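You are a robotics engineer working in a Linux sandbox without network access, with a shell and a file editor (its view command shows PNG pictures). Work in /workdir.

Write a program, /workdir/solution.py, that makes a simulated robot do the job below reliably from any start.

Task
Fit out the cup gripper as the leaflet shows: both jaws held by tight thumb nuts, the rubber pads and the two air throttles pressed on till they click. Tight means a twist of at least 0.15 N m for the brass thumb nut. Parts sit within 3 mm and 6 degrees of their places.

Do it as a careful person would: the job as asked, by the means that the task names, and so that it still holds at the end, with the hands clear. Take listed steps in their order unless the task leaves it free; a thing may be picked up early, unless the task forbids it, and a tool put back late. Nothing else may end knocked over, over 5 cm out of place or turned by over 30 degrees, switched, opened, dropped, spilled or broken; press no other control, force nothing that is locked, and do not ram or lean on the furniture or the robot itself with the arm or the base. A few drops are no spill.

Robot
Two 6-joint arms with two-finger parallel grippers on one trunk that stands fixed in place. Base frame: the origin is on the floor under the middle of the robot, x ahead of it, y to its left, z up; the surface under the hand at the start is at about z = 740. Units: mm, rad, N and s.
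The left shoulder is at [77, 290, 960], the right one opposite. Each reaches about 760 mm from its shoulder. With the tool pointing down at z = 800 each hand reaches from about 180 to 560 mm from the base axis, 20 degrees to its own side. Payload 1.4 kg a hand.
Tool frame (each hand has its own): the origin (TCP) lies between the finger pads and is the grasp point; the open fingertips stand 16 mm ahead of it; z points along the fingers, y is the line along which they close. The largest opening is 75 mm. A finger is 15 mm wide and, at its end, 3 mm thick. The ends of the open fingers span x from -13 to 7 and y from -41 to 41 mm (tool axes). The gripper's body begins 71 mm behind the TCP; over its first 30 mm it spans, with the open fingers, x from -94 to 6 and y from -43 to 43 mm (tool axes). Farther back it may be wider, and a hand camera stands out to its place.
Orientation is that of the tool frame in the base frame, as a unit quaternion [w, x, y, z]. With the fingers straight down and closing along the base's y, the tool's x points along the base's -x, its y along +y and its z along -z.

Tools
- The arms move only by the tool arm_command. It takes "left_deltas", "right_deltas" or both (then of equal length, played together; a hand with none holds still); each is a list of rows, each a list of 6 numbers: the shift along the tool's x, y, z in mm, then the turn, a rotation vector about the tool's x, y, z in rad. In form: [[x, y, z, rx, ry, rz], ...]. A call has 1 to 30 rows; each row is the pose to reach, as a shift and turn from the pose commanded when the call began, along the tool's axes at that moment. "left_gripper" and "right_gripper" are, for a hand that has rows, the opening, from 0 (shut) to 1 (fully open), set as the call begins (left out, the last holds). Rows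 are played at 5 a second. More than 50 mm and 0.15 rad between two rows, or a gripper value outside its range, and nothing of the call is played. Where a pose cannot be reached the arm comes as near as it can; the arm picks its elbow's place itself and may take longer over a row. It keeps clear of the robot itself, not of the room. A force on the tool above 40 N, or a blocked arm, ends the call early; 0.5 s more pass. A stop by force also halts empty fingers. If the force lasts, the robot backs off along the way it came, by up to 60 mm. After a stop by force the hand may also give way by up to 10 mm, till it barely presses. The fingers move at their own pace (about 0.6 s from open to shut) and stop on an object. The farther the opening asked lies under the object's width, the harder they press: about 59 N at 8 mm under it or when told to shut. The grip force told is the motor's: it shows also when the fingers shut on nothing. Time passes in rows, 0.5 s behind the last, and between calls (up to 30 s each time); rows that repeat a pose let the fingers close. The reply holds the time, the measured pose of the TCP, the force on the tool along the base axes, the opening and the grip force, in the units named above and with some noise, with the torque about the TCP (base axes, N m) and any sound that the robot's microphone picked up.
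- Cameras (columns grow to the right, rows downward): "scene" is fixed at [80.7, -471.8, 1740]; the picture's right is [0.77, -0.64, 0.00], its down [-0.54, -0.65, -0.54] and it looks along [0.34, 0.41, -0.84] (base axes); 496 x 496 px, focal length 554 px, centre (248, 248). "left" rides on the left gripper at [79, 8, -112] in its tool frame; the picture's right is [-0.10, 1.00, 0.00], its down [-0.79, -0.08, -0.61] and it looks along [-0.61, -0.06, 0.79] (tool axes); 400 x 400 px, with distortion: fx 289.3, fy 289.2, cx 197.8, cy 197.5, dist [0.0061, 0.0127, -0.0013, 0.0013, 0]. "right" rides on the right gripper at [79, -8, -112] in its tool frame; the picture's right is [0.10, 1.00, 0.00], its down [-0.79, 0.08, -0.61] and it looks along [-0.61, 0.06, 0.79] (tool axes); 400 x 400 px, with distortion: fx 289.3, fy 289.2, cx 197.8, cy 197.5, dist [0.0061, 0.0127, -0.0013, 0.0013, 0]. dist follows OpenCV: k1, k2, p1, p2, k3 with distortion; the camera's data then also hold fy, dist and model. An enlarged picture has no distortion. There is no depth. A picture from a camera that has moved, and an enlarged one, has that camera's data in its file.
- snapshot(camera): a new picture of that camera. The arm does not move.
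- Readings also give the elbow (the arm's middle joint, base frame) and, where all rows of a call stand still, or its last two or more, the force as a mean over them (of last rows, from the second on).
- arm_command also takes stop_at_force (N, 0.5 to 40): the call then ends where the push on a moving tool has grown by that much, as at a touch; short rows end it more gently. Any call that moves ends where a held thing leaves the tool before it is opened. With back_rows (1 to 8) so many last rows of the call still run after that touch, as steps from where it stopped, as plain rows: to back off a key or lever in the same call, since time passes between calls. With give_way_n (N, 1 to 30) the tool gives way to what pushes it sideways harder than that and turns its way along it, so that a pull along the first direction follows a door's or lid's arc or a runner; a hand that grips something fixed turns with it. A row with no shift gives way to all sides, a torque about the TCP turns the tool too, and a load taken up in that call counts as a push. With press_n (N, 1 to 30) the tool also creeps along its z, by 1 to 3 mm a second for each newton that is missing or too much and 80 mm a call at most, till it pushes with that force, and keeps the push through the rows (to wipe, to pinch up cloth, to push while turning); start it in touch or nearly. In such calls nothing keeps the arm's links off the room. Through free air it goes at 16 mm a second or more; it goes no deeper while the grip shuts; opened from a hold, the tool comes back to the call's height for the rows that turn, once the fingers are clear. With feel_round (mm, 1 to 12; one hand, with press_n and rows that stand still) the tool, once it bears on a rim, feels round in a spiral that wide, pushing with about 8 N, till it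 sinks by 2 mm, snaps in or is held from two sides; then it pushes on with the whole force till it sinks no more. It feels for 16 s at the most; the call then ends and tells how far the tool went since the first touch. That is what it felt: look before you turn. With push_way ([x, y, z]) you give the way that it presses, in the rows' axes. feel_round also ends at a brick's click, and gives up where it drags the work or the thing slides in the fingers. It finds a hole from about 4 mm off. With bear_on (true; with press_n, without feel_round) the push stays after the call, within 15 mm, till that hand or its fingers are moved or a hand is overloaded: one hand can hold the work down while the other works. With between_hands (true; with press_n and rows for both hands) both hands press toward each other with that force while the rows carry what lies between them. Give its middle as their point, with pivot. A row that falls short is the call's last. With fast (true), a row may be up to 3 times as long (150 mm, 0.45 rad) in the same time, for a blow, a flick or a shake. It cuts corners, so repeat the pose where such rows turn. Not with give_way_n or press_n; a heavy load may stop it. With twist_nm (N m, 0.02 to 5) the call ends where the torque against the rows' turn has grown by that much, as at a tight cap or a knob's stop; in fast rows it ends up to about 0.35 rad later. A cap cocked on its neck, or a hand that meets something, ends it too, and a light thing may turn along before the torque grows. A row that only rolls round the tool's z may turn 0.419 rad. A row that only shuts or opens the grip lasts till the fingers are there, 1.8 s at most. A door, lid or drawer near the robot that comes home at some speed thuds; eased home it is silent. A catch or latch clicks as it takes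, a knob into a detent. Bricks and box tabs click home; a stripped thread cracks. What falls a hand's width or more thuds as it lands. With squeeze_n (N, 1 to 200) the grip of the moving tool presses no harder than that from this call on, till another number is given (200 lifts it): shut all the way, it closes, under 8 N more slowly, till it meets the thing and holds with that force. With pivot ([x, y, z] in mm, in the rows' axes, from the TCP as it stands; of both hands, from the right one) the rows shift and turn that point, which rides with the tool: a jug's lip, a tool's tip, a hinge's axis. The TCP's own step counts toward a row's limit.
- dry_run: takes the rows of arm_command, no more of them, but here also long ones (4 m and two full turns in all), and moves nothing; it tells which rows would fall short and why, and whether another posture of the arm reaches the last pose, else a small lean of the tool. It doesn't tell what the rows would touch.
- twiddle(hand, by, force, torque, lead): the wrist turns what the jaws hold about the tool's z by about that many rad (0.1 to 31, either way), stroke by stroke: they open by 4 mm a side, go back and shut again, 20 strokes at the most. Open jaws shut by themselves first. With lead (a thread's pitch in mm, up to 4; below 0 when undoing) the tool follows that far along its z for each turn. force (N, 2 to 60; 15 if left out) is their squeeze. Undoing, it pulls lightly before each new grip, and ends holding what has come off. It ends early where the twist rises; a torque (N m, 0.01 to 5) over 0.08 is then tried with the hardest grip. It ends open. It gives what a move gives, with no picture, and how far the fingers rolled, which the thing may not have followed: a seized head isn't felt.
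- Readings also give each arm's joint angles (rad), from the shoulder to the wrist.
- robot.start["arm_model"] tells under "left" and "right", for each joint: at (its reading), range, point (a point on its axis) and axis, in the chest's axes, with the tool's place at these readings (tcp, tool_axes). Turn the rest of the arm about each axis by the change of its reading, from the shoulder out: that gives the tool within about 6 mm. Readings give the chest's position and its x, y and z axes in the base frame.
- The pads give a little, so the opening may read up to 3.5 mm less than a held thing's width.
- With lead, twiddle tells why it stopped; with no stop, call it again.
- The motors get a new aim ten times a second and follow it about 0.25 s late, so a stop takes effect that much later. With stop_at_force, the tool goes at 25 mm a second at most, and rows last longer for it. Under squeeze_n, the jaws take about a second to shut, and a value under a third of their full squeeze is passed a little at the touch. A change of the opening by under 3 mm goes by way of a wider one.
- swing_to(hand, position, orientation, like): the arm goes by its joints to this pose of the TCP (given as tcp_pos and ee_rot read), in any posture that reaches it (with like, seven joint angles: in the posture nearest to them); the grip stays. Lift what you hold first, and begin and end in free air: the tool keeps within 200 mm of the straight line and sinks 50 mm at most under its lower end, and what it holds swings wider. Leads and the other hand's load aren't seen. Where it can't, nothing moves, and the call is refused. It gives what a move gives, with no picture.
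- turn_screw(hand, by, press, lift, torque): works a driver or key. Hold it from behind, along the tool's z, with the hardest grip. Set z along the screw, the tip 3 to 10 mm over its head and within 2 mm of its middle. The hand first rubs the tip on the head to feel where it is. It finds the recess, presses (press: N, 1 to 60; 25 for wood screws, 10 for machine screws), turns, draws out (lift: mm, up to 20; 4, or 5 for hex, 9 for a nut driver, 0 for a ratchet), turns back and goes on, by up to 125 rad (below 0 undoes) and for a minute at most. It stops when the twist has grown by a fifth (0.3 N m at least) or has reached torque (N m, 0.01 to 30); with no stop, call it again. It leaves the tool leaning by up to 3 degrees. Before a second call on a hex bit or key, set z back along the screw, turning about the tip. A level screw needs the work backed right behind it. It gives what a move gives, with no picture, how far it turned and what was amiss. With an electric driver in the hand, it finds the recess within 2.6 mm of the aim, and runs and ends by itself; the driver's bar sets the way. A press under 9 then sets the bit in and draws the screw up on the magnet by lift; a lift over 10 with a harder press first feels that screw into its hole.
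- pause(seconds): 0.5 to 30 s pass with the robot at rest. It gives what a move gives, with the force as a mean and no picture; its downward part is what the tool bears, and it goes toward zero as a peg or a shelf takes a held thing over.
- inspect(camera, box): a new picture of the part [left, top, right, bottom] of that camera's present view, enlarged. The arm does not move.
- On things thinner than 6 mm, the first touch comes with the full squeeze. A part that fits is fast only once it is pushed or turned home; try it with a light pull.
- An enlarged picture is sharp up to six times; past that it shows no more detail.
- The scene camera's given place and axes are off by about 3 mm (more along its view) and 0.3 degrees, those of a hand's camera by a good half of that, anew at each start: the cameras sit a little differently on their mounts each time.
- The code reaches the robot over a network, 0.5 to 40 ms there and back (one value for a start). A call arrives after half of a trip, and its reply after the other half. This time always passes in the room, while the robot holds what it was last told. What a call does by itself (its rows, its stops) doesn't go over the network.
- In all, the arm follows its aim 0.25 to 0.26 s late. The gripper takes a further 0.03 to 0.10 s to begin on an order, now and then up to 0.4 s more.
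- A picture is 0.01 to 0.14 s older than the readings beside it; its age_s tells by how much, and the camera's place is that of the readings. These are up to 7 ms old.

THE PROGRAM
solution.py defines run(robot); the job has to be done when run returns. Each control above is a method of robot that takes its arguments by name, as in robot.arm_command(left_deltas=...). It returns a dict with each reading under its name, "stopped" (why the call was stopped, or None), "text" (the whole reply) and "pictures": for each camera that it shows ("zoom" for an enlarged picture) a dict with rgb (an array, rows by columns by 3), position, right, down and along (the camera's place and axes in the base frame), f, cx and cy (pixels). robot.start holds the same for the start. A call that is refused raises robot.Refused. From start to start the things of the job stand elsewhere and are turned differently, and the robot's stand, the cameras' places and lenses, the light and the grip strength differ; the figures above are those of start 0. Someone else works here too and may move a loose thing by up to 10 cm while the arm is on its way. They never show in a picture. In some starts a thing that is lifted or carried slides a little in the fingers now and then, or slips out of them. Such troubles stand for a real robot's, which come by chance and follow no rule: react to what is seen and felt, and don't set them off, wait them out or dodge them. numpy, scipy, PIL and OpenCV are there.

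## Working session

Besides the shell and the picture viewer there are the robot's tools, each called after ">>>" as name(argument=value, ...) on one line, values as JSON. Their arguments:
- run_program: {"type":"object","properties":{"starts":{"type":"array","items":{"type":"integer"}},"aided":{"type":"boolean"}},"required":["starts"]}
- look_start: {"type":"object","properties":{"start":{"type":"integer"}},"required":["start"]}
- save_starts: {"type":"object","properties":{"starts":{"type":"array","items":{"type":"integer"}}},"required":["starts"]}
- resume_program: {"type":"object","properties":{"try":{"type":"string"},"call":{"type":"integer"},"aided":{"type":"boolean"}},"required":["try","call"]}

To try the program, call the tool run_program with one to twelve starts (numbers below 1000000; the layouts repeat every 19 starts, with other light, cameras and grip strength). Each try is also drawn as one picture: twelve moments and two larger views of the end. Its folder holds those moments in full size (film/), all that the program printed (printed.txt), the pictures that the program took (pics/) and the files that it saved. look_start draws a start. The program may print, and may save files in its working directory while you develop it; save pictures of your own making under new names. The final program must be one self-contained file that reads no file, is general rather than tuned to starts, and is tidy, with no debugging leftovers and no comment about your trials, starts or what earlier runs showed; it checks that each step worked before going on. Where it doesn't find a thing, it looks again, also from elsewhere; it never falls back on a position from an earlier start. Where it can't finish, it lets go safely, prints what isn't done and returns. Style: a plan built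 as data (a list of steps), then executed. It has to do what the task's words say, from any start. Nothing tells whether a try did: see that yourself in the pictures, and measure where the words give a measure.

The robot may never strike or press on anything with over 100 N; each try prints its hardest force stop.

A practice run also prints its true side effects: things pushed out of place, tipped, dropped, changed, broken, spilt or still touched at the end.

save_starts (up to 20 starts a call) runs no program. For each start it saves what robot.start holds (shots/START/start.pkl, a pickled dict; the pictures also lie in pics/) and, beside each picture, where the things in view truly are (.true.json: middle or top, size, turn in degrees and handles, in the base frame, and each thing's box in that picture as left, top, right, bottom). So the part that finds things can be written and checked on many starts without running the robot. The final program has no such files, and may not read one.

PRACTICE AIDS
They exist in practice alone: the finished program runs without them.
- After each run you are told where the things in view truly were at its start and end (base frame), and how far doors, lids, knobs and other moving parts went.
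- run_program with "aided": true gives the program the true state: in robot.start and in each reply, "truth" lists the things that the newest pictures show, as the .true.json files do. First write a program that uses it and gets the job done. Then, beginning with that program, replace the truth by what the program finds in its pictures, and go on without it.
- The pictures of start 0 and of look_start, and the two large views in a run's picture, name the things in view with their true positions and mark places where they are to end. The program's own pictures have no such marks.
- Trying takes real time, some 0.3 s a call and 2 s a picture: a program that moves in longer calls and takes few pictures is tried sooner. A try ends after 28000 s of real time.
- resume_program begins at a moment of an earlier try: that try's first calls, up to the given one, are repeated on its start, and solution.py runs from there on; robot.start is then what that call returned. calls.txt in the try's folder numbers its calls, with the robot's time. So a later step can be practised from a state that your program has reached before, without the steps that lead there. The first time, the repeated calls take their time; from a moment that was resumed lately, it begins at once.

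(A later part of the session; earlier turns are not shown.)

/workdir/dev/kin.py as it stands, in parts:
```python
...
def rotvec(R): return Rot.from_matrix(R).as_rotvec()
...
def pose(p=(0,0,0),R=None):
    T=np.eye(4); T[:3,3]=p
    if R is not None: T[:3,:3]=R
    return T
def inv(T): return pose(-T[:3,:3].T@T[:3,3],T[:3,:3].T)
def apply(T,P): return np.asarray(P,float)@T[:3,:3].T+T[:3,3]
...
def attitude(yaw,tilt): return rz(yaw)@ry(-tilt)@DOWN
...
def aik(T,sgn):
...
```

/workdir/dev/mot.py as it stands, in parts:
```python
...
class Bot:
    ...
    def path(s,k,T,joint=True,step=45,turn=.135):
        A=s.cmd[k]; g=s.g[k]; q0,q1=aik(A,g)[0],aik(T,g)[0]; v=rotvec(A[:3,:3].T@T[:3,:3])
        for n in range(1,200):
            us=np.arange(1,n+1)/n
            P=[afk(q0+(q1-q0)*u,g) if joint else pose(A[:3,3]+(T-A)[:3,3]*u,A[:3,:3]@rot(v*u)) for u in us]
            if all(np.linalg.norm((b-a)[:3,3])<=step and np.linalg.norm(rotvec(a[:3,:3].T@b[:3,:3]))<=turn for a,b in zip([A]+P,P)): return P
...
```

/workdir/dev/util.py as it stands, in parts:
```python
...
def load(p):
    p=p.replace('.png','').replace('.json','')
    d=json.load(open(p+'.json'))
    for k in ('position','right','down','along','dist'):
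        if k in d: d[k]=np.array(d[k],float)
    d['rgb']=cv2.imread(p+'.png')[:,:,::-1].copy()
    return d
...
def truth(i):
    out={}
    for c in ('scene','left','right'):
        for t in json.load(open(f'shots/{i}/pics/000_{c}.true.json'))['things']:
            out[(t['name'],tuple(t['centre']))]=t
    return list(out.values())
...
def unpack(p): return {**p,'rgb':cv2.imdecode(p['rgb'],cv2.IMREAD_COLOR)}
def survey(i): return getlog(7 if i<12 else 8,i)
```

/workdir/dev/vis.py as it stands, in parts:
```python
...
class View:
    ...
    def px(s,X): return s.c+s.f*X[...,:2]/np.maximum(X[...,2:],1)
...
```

View /tmp/a.png

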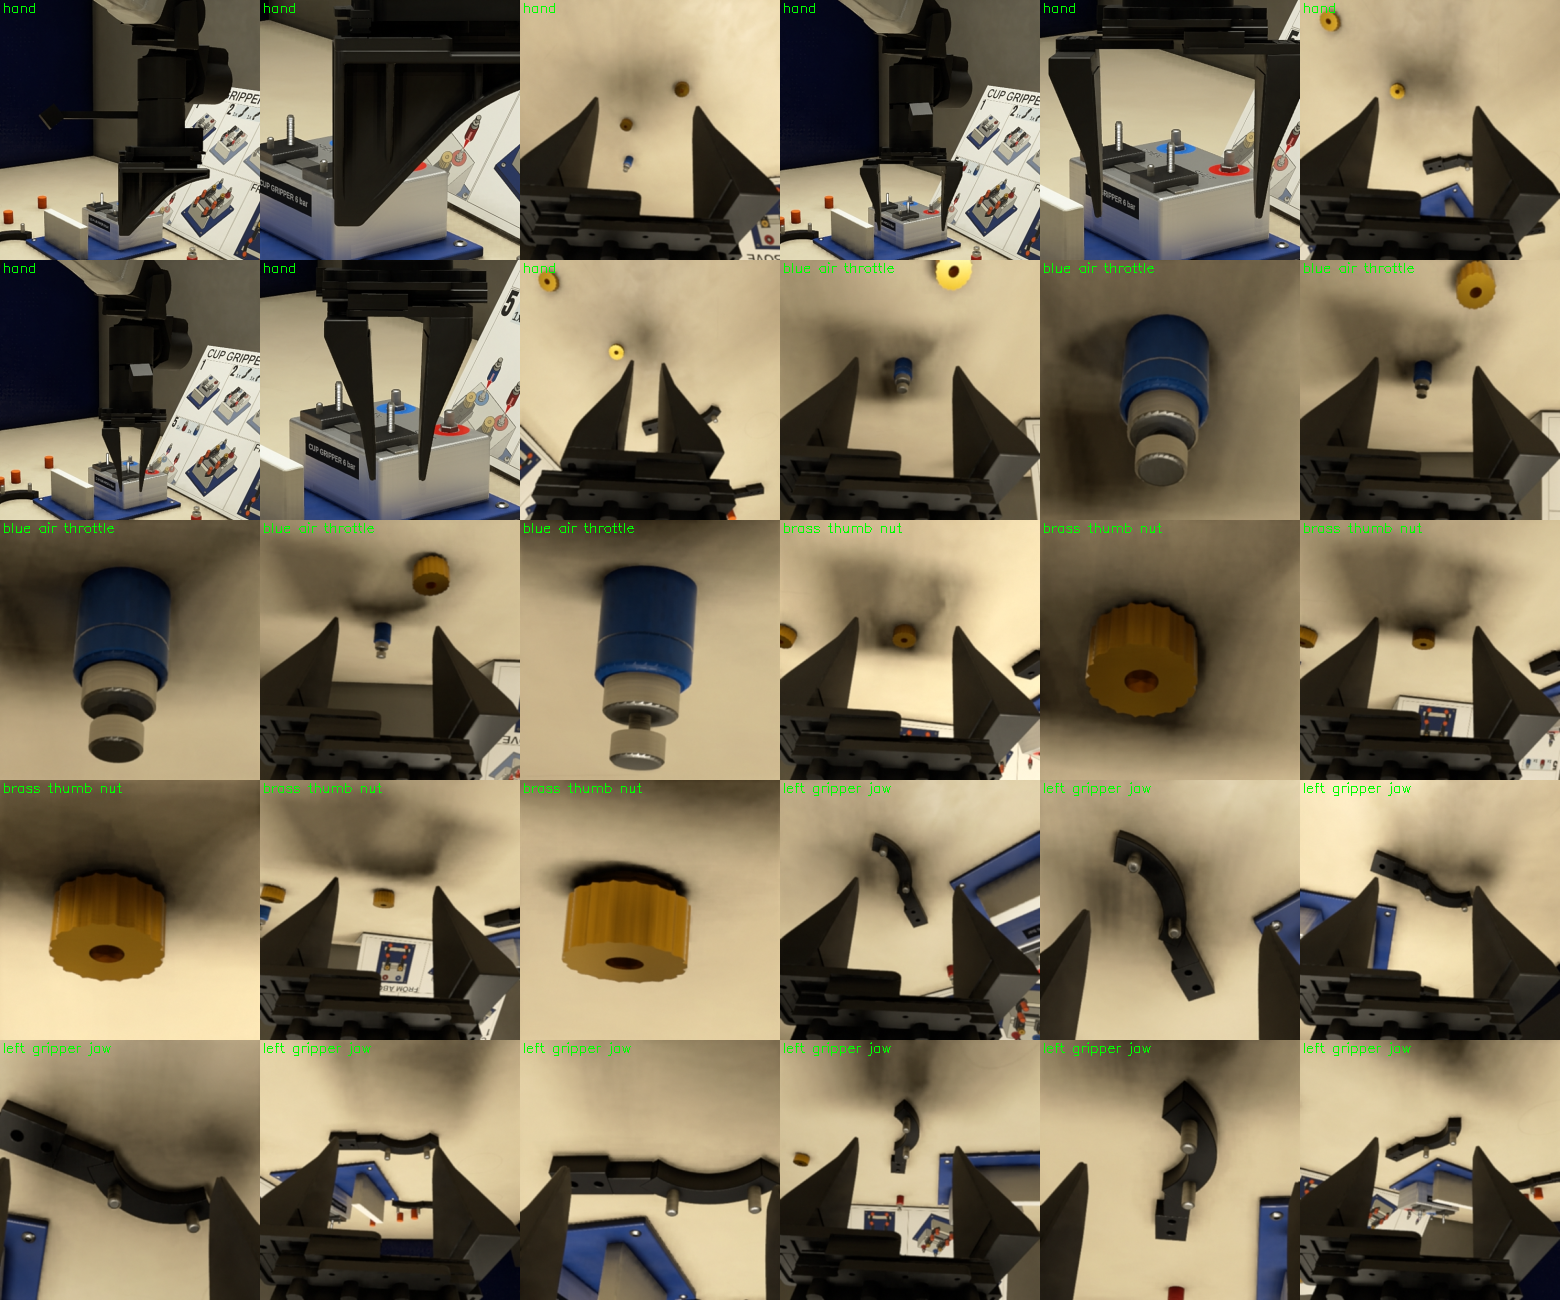

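View /tmp/b.png

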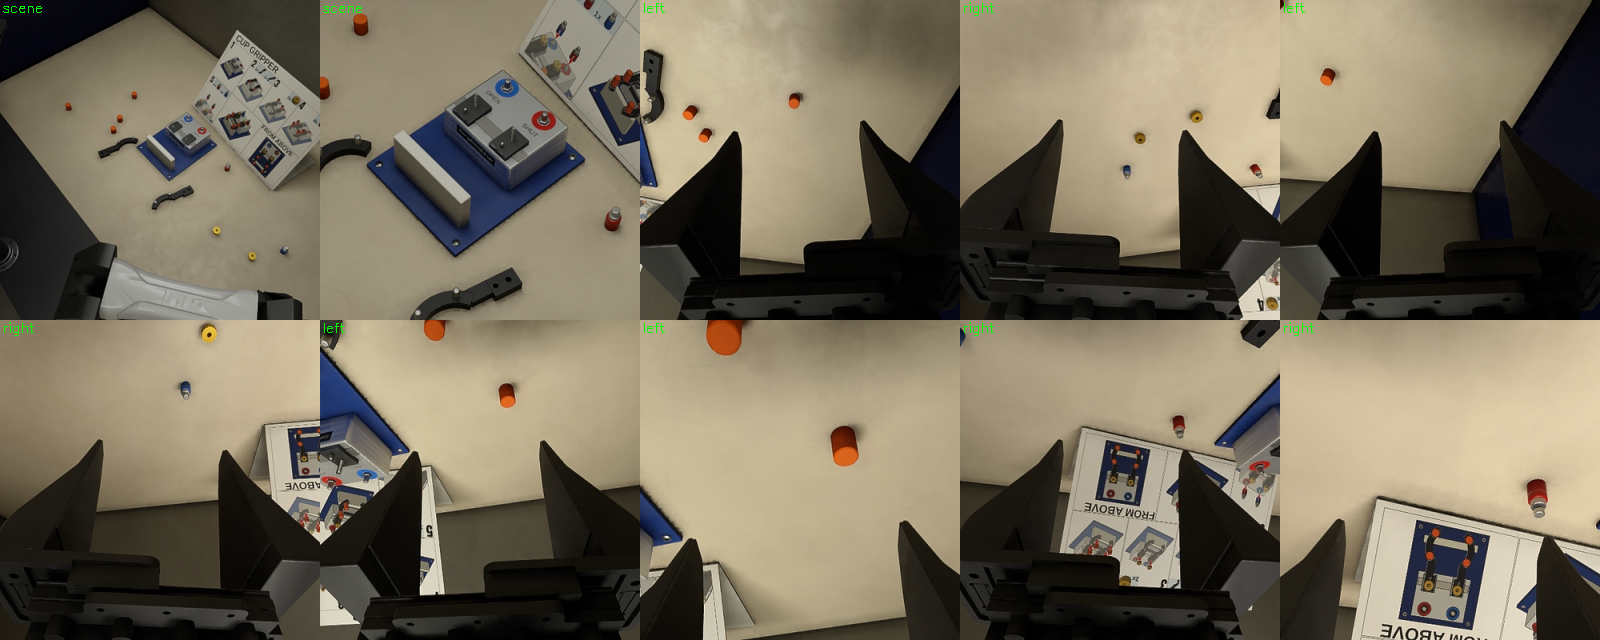

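```bash
cd /workdir; cat > /tmp/m.py <<'E'
import sys; sys.path.insert(0,'dev')
from util import *
from kin import *
import collections
sz=collections.Counter()
for i in range(20):
    s=pickle.load(open(f'shots/{i}/start.pkl','rb'))
    for t in truth(i): sz[(t['name'],tuple(t['size']))]+=1
    c=[np.median(s['pictures'][k]['rgb'][:140].reshape(-1,3),0) for k in('left','right')]
    print(i,s['chest position'],s['left_tcp_pos'],s['right_tcp_pos'],c, [np.log(x[:2]/x[1:]) for x in c])
print(sz)
print(s['arm_model']['left']['range'],s['arm_model']['right']['range'])
L=survey(0); p=L[1]['pics'][0]; print({k:v for k,v in p.items() if k!='rgb'}); print(L[1]['r'])
print(pickle.load(open('dev/fixposes.pkl','rb')).keys())
E
python3 /tmp/m.py
```

```text
0 [-0.2, 0.2, 959.9] [310.0, 126.1, 993.8] [294.7, -155.3, 993.6] [array([172., 160., 131.]), array([169., 154., 128.])] [array([0.07, 0.2 ]), array([0.09, 0.18])]
1 [-0.0, 0.1, 960.0] [241.1, 485.1, 992.7] [311.1, -120.1, 993.8] [array([137., 132., 113.]), array([173., 157., 130.])] [array([0.04, 0.16]), array([0.1 , 0.19])]
2 [0.1, -0.2, 960.0] [326.8, 229.6, 1024.8] [269.5, -36.7, 993.5] [array([121., 114.,  98.]), array([134., 125., 107.])] [array([0.06, 0.15]), array([0.07, 0.16])]
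3 [-0.1, 0.0, 960.1] [299.8, 145.6, 993.9] [257.7, -465.1, 1019.0] [array([167., 155., 127.]), array([150., 137., 109.])] [array([0.07, 0.2 ]), array([0.09, 0.23])]
4 [-0.2, 0.1, 959.8] [230.4, 499.1, 993.7] [286.9, -425.1, 991.1] [array([146., 139., 117.]), array([182., 154., 122.])] [array([0.05, 0.17]), array([0.17, 0.23])]
5 [-0.1, -0.3, 960.1] [260.5, 466.4, 992.9] [262.2, -458.6, 991.2] [array([141., 132., 108.]), array([164., 153., 128.])] [array([0.07, 0.2 ]), array([0.07, 0.18])]
6 [-0.1, -0.0, 960.1] [269.0, 451.1, 992.5] [253.9, -473.7, 991.6] [array([186., 164., 131.]), array([199., 170., 131.])] [array([0.13, 0.22]), array([0.16, 0.26])]
7 [-0.1, 0.2, 960.1] [312.3, 117.7, 994.1] [257.0, -469.6, 992.8] [array([220., 196., 161.]), array([183., 179., 152.])] [array([0.12, 0.2 ]), array([0.02, 0.16])]
8 [-0.0, -0.0, 960.0] [256.4, 468.7, 992.1] [267.0, -458.7, 992.3] [array([159., 149., 123.]), array([189., 169., 136.])] [array([0.06, 0.19]), array([0.11, 0.22])]
9 [-0.3, 0.0, 959.9] [292.0, 161.1, 993.9] [302.4, -139.5, 993.4] [array([196., 170., 134.]), array([196., 185., 152.])] [array([0.14, 0.24]), array([0.06, 0.2 ])]
10 [-0.0, 0.0, 960.0] [259.8, 462.1, 1018.8] [261.4, -460.0, 1024.7] [array([134., 123.,  97.]), array([123., 109.,  83.])] [array([0.09, 0.24]), array([0.12, 0.27])]
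11 [-0.0, 0.2, 960.0] [272.4, 447.2, 1016.2] [250.6, -478.8, 992.0] [array([197., 169., 133.]), array([179., 154., 121.])] [array([0.15, 0.24]), array([0.15, 0.24])]
12 [0.0, -0.1, 960.0] [242.4, 489.5, 993.0] [279.1, -437.6, 992.7] [array([178., 158., 125.]), array([185., 161., 127.])] [array([0.12, 0.23]), array([0.14, 0.24])]
13 [-0.1, 0.2, 960.0] [256.8, 465.2, 1014.7] [307.6, -131.4, 993.6] [array([134., 118.,  90.]), array([157., 142., 112.])] [array([0.13, 0.27]), array([0.1 , 0.24])]
14 [-0.1, 0.0, 960.0] [270.4, 449.1, 992.9] [251.8, -475.7, 992.2] [array([131., 121., 104.]), array([140., 127., 103.])] [array([0.08, 0.15]), array([0.1 , 0.21])]
15 [-0.1, 0.0, 960.0] [312.1, 118.5, 993.9] [268.7, -457.6, 992.1] [array([182., 160., 130.]), array([162., 156., 125.])] [array([0.13, 0.21]), array([0.04, 0.22])]
16 [0.0, -0.0, 959.8] [268.4, 451.1, 990.3] [292.7, -156.0, 993.3] [array([164., 150., 121.]), array([188., 169., 132.])] [array([0.09, 0.21]), array([0.11, 0.25])]
17 [0.0, -0.0, 960.0] [277.7, 444.5, 992.4] [286.4, -169.9, 1025.1] [array([143., 128., 104.]), array([152., 141., 118.])] [array([0.11, 0.21]), array([0.08, 0.18])]
18 [0.0, -0.1, 960.0] [312.6, 116.6, 994.0] [261.7, -464.8, 992.6] [array([150., 133., 109.]), array([157., 139., 114.])] [array([0.12, 0.2 ]), array([0.12, 0.2 ])]
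19 [0.0, 0.0, 960.1] [312.3, 119.6, 994.1] [296.5, -152.3, 993.5] [array([184., 160., 124.]), array([164., 146., 113.])] [array([0.14, 0.25]), array([0.12, 0.26])]
Counter({('rubber grip pad', (20.0, 20.0, 25.0)): 79, ('brass thumb nut', (21.0, 22.0, 14.0)): 39, ('left gripper jaw', (35.0, 142.0, 30.0)): 20, ('right gripper jaw', (35.0, 142.0, 30.0)): 20, ('blue air throttle', (18.0, 18.0, 35.0)): 20, ('red air throttle', (18.0, 18.0, 35.0)): 19})
[[-2.58309, 3.01942], [-1.53589, 2.05949], [0.0, 0.0], [0.03491, 3.05433], [-1.53589, 1.53589], [0.03491, 3.10669], [-2.05949, 2.05949]] [[-2.58309, 3.01942], [-1.53589, 2.05949], [0.0, 0.0], [0.03491, 3.05433], [-1.53589, 1.53589], [0.03491, 3.10669], [-2.05949, 2.05949]]
{'position': array([ 190.4,  370.6, 1149.7]), 'right': array([-0.25,  0.97,  0.  ]), 'down': array([0.75, 0.19, 0.63]), 'along': array([ 0.61,  0.16, -0.77]), 'f': 290.9, 'cx': 198.3, 'cy': 196.9, 'age_s': 0.04}
{'stopped': None, 'clock': 4.2, 'left_tcp_pos': [271.1, 391.4, 1039.1], 'left_ee_rot': [0.014, -0.175, 0.984, 0.002], 'left_force': [-1.0, -0.7, -0.2], 'left_torque': [0.01, -0.01, 0.01], 'left_width': 74.9, 'left_grasp_force': 0.2, 'left_joint angles': [-0.401, 0.005, 0.0, 1.58, 1.527, 1.569, -0.049], 'left_elbow': [78.7, 307.5, 1223.5], 'left hand out of reach, approached as far as the arm can': 'row 4 (row 4: joint 4 at its end (1 is at the shoulder); short by 24.0 mm and 0.087 rad)', 'right_tcp_pos': [270.9, -391.0, 1040.2], 'right_ee_rot': [0.016, 0.177, 0.984, -0.002], 'right_force': [1.9, -2.0, 1.8], 'right_torque': [0.01, -0.01, 0.02], 'right_width': 74.7, 'right_grasp_force': 0.2, 'right_joint angles': [-0.401, 0.002, 0.0, 1.578, 1.531, 1.567, -0.045], 'right_elbow': [79.6, -308.8, 1222.7], 'right hand out of reach, approached as far as the arm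 can': 'row 4 (row 4: joint 4 at its end (1 is at the shoulder); short by 24.0 mm and 0.087 rad)', "left joints allow a turn about the tool's z of": [1.571, -1.571], "right joints allow a turn about the tool's z of": [1.571, -1.571], 'chest position': [-0.2, 0.2, 959.9], 'chest axes': [[1.0, 0.0, 0.0], [0.0, 1.0, 0.0], [0.0, 0.0, 1.0]], 'truth': [{'name': 'left gripper jaw', 'centre': [423.0, -113.0, 755.0], 'size': [35.0, 142.0, 30.0], 'yaw': -101.0, 'tilt': 0, 'foot_top_z': [740.0, 770.0]}, {'name': 'right gripper jaw', 'centre': [410.0, 144.0, 755.0], 'size': [35.0, 142.0, 30.0], 'yaw': 75.0, 'tilt': 0, 'foot_top_z': [740.0, 770.0]}, {'name': 'brass thumb nut', 'centre': [451.0, -280.0, 747.0], 'size': [21.0, 22.0, 14.0], 'yaw': 2.0, 'tilt': 0, 'foot_top_z': [740.0, 754.0]}, {'name': 'brass thumb nut', 'centre': [475.0, -397.0, 747.0], 'size': [21.0, 22.0, 14.0], 'yaw': 121.0, 'tilt': 0, 'foot_top_z': [740.0, 754.0]}, {'name': 'rubber grip pad', 'centre': [374.0, 396.0, 752.0], 'size': [20.0, 20.0, 25.0], 'yaw': -85.0, 'tilt': 0, 'foot_top_z': [740.0, 765.0]}, {'name': 'rubber grip pad', 'centre': [436.0, 208.0, 752.0], 'size': [20.0, 20.0, 25.0], 'yaw': -123.0, 'tilt': 0, 'foot_top_z': [740.0, 765.0]}, {'name': 'rubber grip pad', 'centre': [483.0, 233.0, 752.0], 'size': [20.0, 20.0, 25.0], 'yaw': -88.0, 'tilt': 0, 'foot_top_z': [740.0, 765.0]}, {'name': 'rubber grip pad', 'centre': [589.0, 288.0, 752.0], 'size': [20.0, 20.0, 25.0], 'yaw': 114.0, 'tilt': 0, 'foot_top_z': [740.0, 765.0]}, {'name': 'blue air throttle', 'centre': [556.0, -444.0, 757.0], 'size': [18.0, 18.0, 35.0], 'yaw': -81.0, 'tilt': 0, 'foot_top_z': [740.0, 775.0]}, {'name': 'red air throttle', 'centre': [629.0, -151.0, 757.0], 'size': [18.0, 18.0, 35.0], 'yaw': -8.0, 'tilt': 0, 'foot_top_z': [740.0,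 775.0]}]}
dict_keys([0, 1, 3, 4, 5, 6, 8, 9, 10, 11, 12, 13, 14, 15, 16, 18])
```

```bash
cd /workdir; cat > /tmp/m.py <<'E'
import sys; sys.path.insert(0,'dev')
from util import *
from kin import *
for name,p in (('near',(585,-13)),('far',(585,53)),('L3near',(640,-8)),('L4near',(585,88)),('L4 by left',(585,-154)),('L4 by left2',(585,-88))):
    print(name,np.hypot(p[0]-60,p[1]+300).round())
    for t in np.arange(.2,1.01,.1):
        ys=np.arange(-2,3,.02); okk=[]
        for y in ys:
            good=True
            for z in (830,838):
                T=pose([*p,z],attitude(y,t))@pose([-.5,0,-9.5]); q,d=aik(T,-1)
                good&=d<503 and abs(q[3])<1.45 and abs(q[4])<1.42 and abs(q[5])<1.95
            okk.append(good)
        okk=np.array(okk)
        if okk.any(): print('  t %.1f'%t,ys[okk].min().round(2),ys[okk].max().round(2),'span %.2f'%(okk.sum()*.02))
L=survey(0); p=L[1]['pics'][0]; print(p['right'].tolist(),p['position'].tolist())
for k,v in pickle.load(open('dev/fixposes.pkl','rb')).items(): print(k,v[:3,3],rotvec(v[:3,:3]))
E
python3 /tmp/m.py
```

```text
near 598.0
  t 0.6 -0.04 1.04 span 1.10
  t 0.7 -0.28 1.28 span 1.58
  t 0.8 -0.42 1.42 span 1.86
  t 0.9 -0.5 1.5 span 2.02
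  t 1.0 -0.56 1.56 span 2.14
far 633.0
  t 0.7 0.26 0.92 span 0.68
  t 0.8 -0.04 1.22 span 1.28
  t 0.9 -0.2 1.38 span 1.60
  t 1.0 -0.28 1.48 span 1.78
L3near 649.0
  t 0.8 0.04 0.9 span 0.88
  t 0.9 -0.18 1.12 span 1.32
  t 1.0 -0.32 1.24 span 1.58
L4near 653.0
  t 0.8 0.26 1.02 span 0.78
  t 0.9 0.02 1.26 span 1.26
  t 1.0 -0.12 1.4 span 1.54
L4 by left 545.0
  t 0.4 -0.52 1.06 span 1.60
  t 0.5 -0.78 1.32 span 2.12
  t 0.6 -0.88 1.42 span 2.32
  t 0.7 -0.94 1.48 span 2.44
  t 0.8 -0.96 1.52 span 2.50
  t 0.9 -0.98 1.54 span 2.54
  t 1.0 -1.0 1.54 span 2.56
L4 by left2 566.0
  t 0.5 -0.36 1.12 span 1.50
  t 0.6 -0.56 1.34 span 1.92
  t 0.7 -0.68 1.44 span 2.14
  t 0.8 -0.74 1.5 span 2.26
  t 0.9 -0.78 1.54 span 2.34
  t 1.0 -0.8 1.58 span 2.40
[-0.2507, 0.968, 0.0017] [190.4, 370.6, 1149.7]
0 [560.87  12.04 751.51] [-0. -0. -0.]
1 [558.08  66.11 743.79] [-0.  0.  0.]
3 [614.29  25.4  748.5 ] [ 0. -0.  0.]
4 [555.22 120.77 745.32] [-0.    0.   -0.01]
5 [559.3   15.21 753.65] [-0. -0.  0.]
6 [560.32  18.07 748.21] [0. 0. 0.]
8 [560.59  21.02 745.98] [ 0. -0. -0.]
9 [553.52 -25.42 743.53] [0. 0. 0.]
10 [562.69  18.31 745.32] [ 0. -0. -0.]
11 [553.76 -33.92 750.59] [0. 0. 0.]
12 [562.49  62.6  746.27] [-0.   -0.    0.01]
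13 [561.53  25.21 752.23] [-0. -0.  0.]
14 [556.75  15.2  745.72] [0. 0. 0.]
15 [561.53  17.41 752.36] [-0. -0.  0.]
16 [557.74  25.93 749.78] [ 0. -0.  0.]
18 [557.86  19.24 749.54] [-0. -0. -0.]
```

```bash
cd /workdir; df -h . /tmp | cat; du -sh runs; ls runs/009_start19 runs/009_start19/film; ls runs/009_start19/pics | head -14;  ls runs/009_start19/pics | wc -l; head -c 900 runs/009_start19/calls.txt; python3 -V; python3 -c "import scipy,cv2,numpy;print(scipy.__version__,cv2.__version__,numpy.__version__)"
cat > /tmp/m.py <<'E'
import sys; sys.path.insert(0,'dev')
from util import *
from vis import *
import collections
S=collections.defaultdict(list)
for i in range(19):
    L=survey(i); tr=truth(i)
    for e in L[1:5]:
        p=unpack(e['pics'][0]); v=View(p); im=v.img+12; ch=np.log(im[...,:2]/im[...,1:]); ch-=np.median(ch[:140].reshape(-1,2),0); lum=im.sum(-1)/np.median(im[:140].sum(-1))
        for t in tr:
            uv=v.px(apply(inv(v.T),t['centre']))
            if 25<uv[0]<375 and 25<uv[1]<140:
                u,w=uv.astype(int); c=ch[w-22:w+22,u-22:u+22].reshape(-1,2); l=lum[w-22:w+22,u-22:u+22].ravel()
                k=np.argsort(l)[:100] if 'jaw' in t['name'] else np.argsort(-np.linalg.norm(c,axis=1))[:110]
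                S[t['name']].append(np.r_[np.median(c[k],0),np.median(l[k])])
for k,v in S.items(): print(k,len(v)); print(np.percentile(v,[0,10,50,90,100],axis=0).T)
E
python3 /tmp/m.py
```

```text
Filesystem      Size  Used Avail Use% Mounted on
/dev/vda        252G  1.7G   80G   3% /
/dev/vda        252G  1.7G   80G   3% /
285M	runs
runs/009_start19:
calls.txt
film
film.png
log.pkl
pics
printed.txt
solution.py

runs/009_start19/film:
00_0s.png
01_14s.png
02_19s.png
03_31s.png
04_36s.png
05_49s.png
06_55s.png
07_67s.png
08_72s.png
09_85s.png
10_90s.png
11_98s.png
000_left.json
000_left.png
000_right.json
000_right.png
000_scene.json
000_scene.png
004_zoom.json
004_zoom.png
005_zoom.json
005_zoom.png
006_zoom.json
006_zoom.png
010_zoom.json
010_zoom.png
144
1 2.4 s arm_command
2 3.9 s arm_command
3 4.9 s pause
4 4.9 s inspect
5 4.9 s inspect
6 5.0 s inspect
7 7.9 s arm_command
8 8.9 s pause
9 9.0 s inspect
10 9.0 s inspect
11 9.0 s inspect
12 10.2 s arm_command
13 11.2 s pause
14 11.2 s inspect
15 11.2 s inspect
16 11.2 s inspect
17 12.8 s arm_command
18 13.5 s arm_command
19 16.1 s arm_command
20 17.5 s arm_command
21 17.5 s inspect
22 17.5 s inspect
23 18.5 s arm_command
24 18.5 s inspect
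25 18.5 s inspect
26 19.4 s arm_command
27 19.4 s inspect
28 19.5 s inspect
29 20.4 s arm_command
30 21.1 s arm_command
31 21.9 s arm_command
32 23.2 s arm_command
33 24.1 s arm_command
34 24.1 s inspect
35 24.1 s inspect
36 25.1 s arm_command
37 25.1 s inspect
38 25.1 s inspect
39 26.1 s arm_command
40 26.1 s inspect
41 26.1 s inspect
42 27.2 s arm_command
43 28.0 s arm_command
44 28.7 s arm_command
45 30.8 s arm_command
46 31.6 s arm_command
47 31.6 s Python 3.13.15
1.16.1 4.12.0 2.3.5
rubber grip pad 42
[[0.02 0.69 0.88 0.95 0.97]
 [0.02 0.7  0.76 0.83 0.9 ]
 [0.34 0.37 0.46 0.79 0.82]]
blue air throttle 11
[[-0.31 -0.28 -0.23 -0.15 -0.12]
 [-0.54 -0.53 -0.45 -0.35 -0.32]
 [ 0.33  0.35  0.39  0.57  0.59]]
right gripper jaw 3
[[-0.   -0.    0.02  0.06  0.07]
 [ 0.    0.    0.02  0.02  0.02]
 [ 0.16  0.16  0.19  0.26  0.28]]
brass thumb nut 14
[[-0.05 -0.01  0.14  0.2   0.2 ]
 [ 0.11  0.24  0.89  1.06  1.09]
 [ 0.55  0.6   0.88  1.12  1.17]]
left gripper jaw 2
[[-0.01  0.    0.04  0.08  0.1 ]
 [-0.05 -0.04  0.02  0.08  0.09]
 [ 0.17  0.18  0.21  0.25  0.26]]
red air throttle 4
[[0.17 0.18 0.47 0.81 0.83]
 [0.02 0.04 0.12 0.78 1.05]
 [0.39 0.39 0.52 0.68 0.69]]
```

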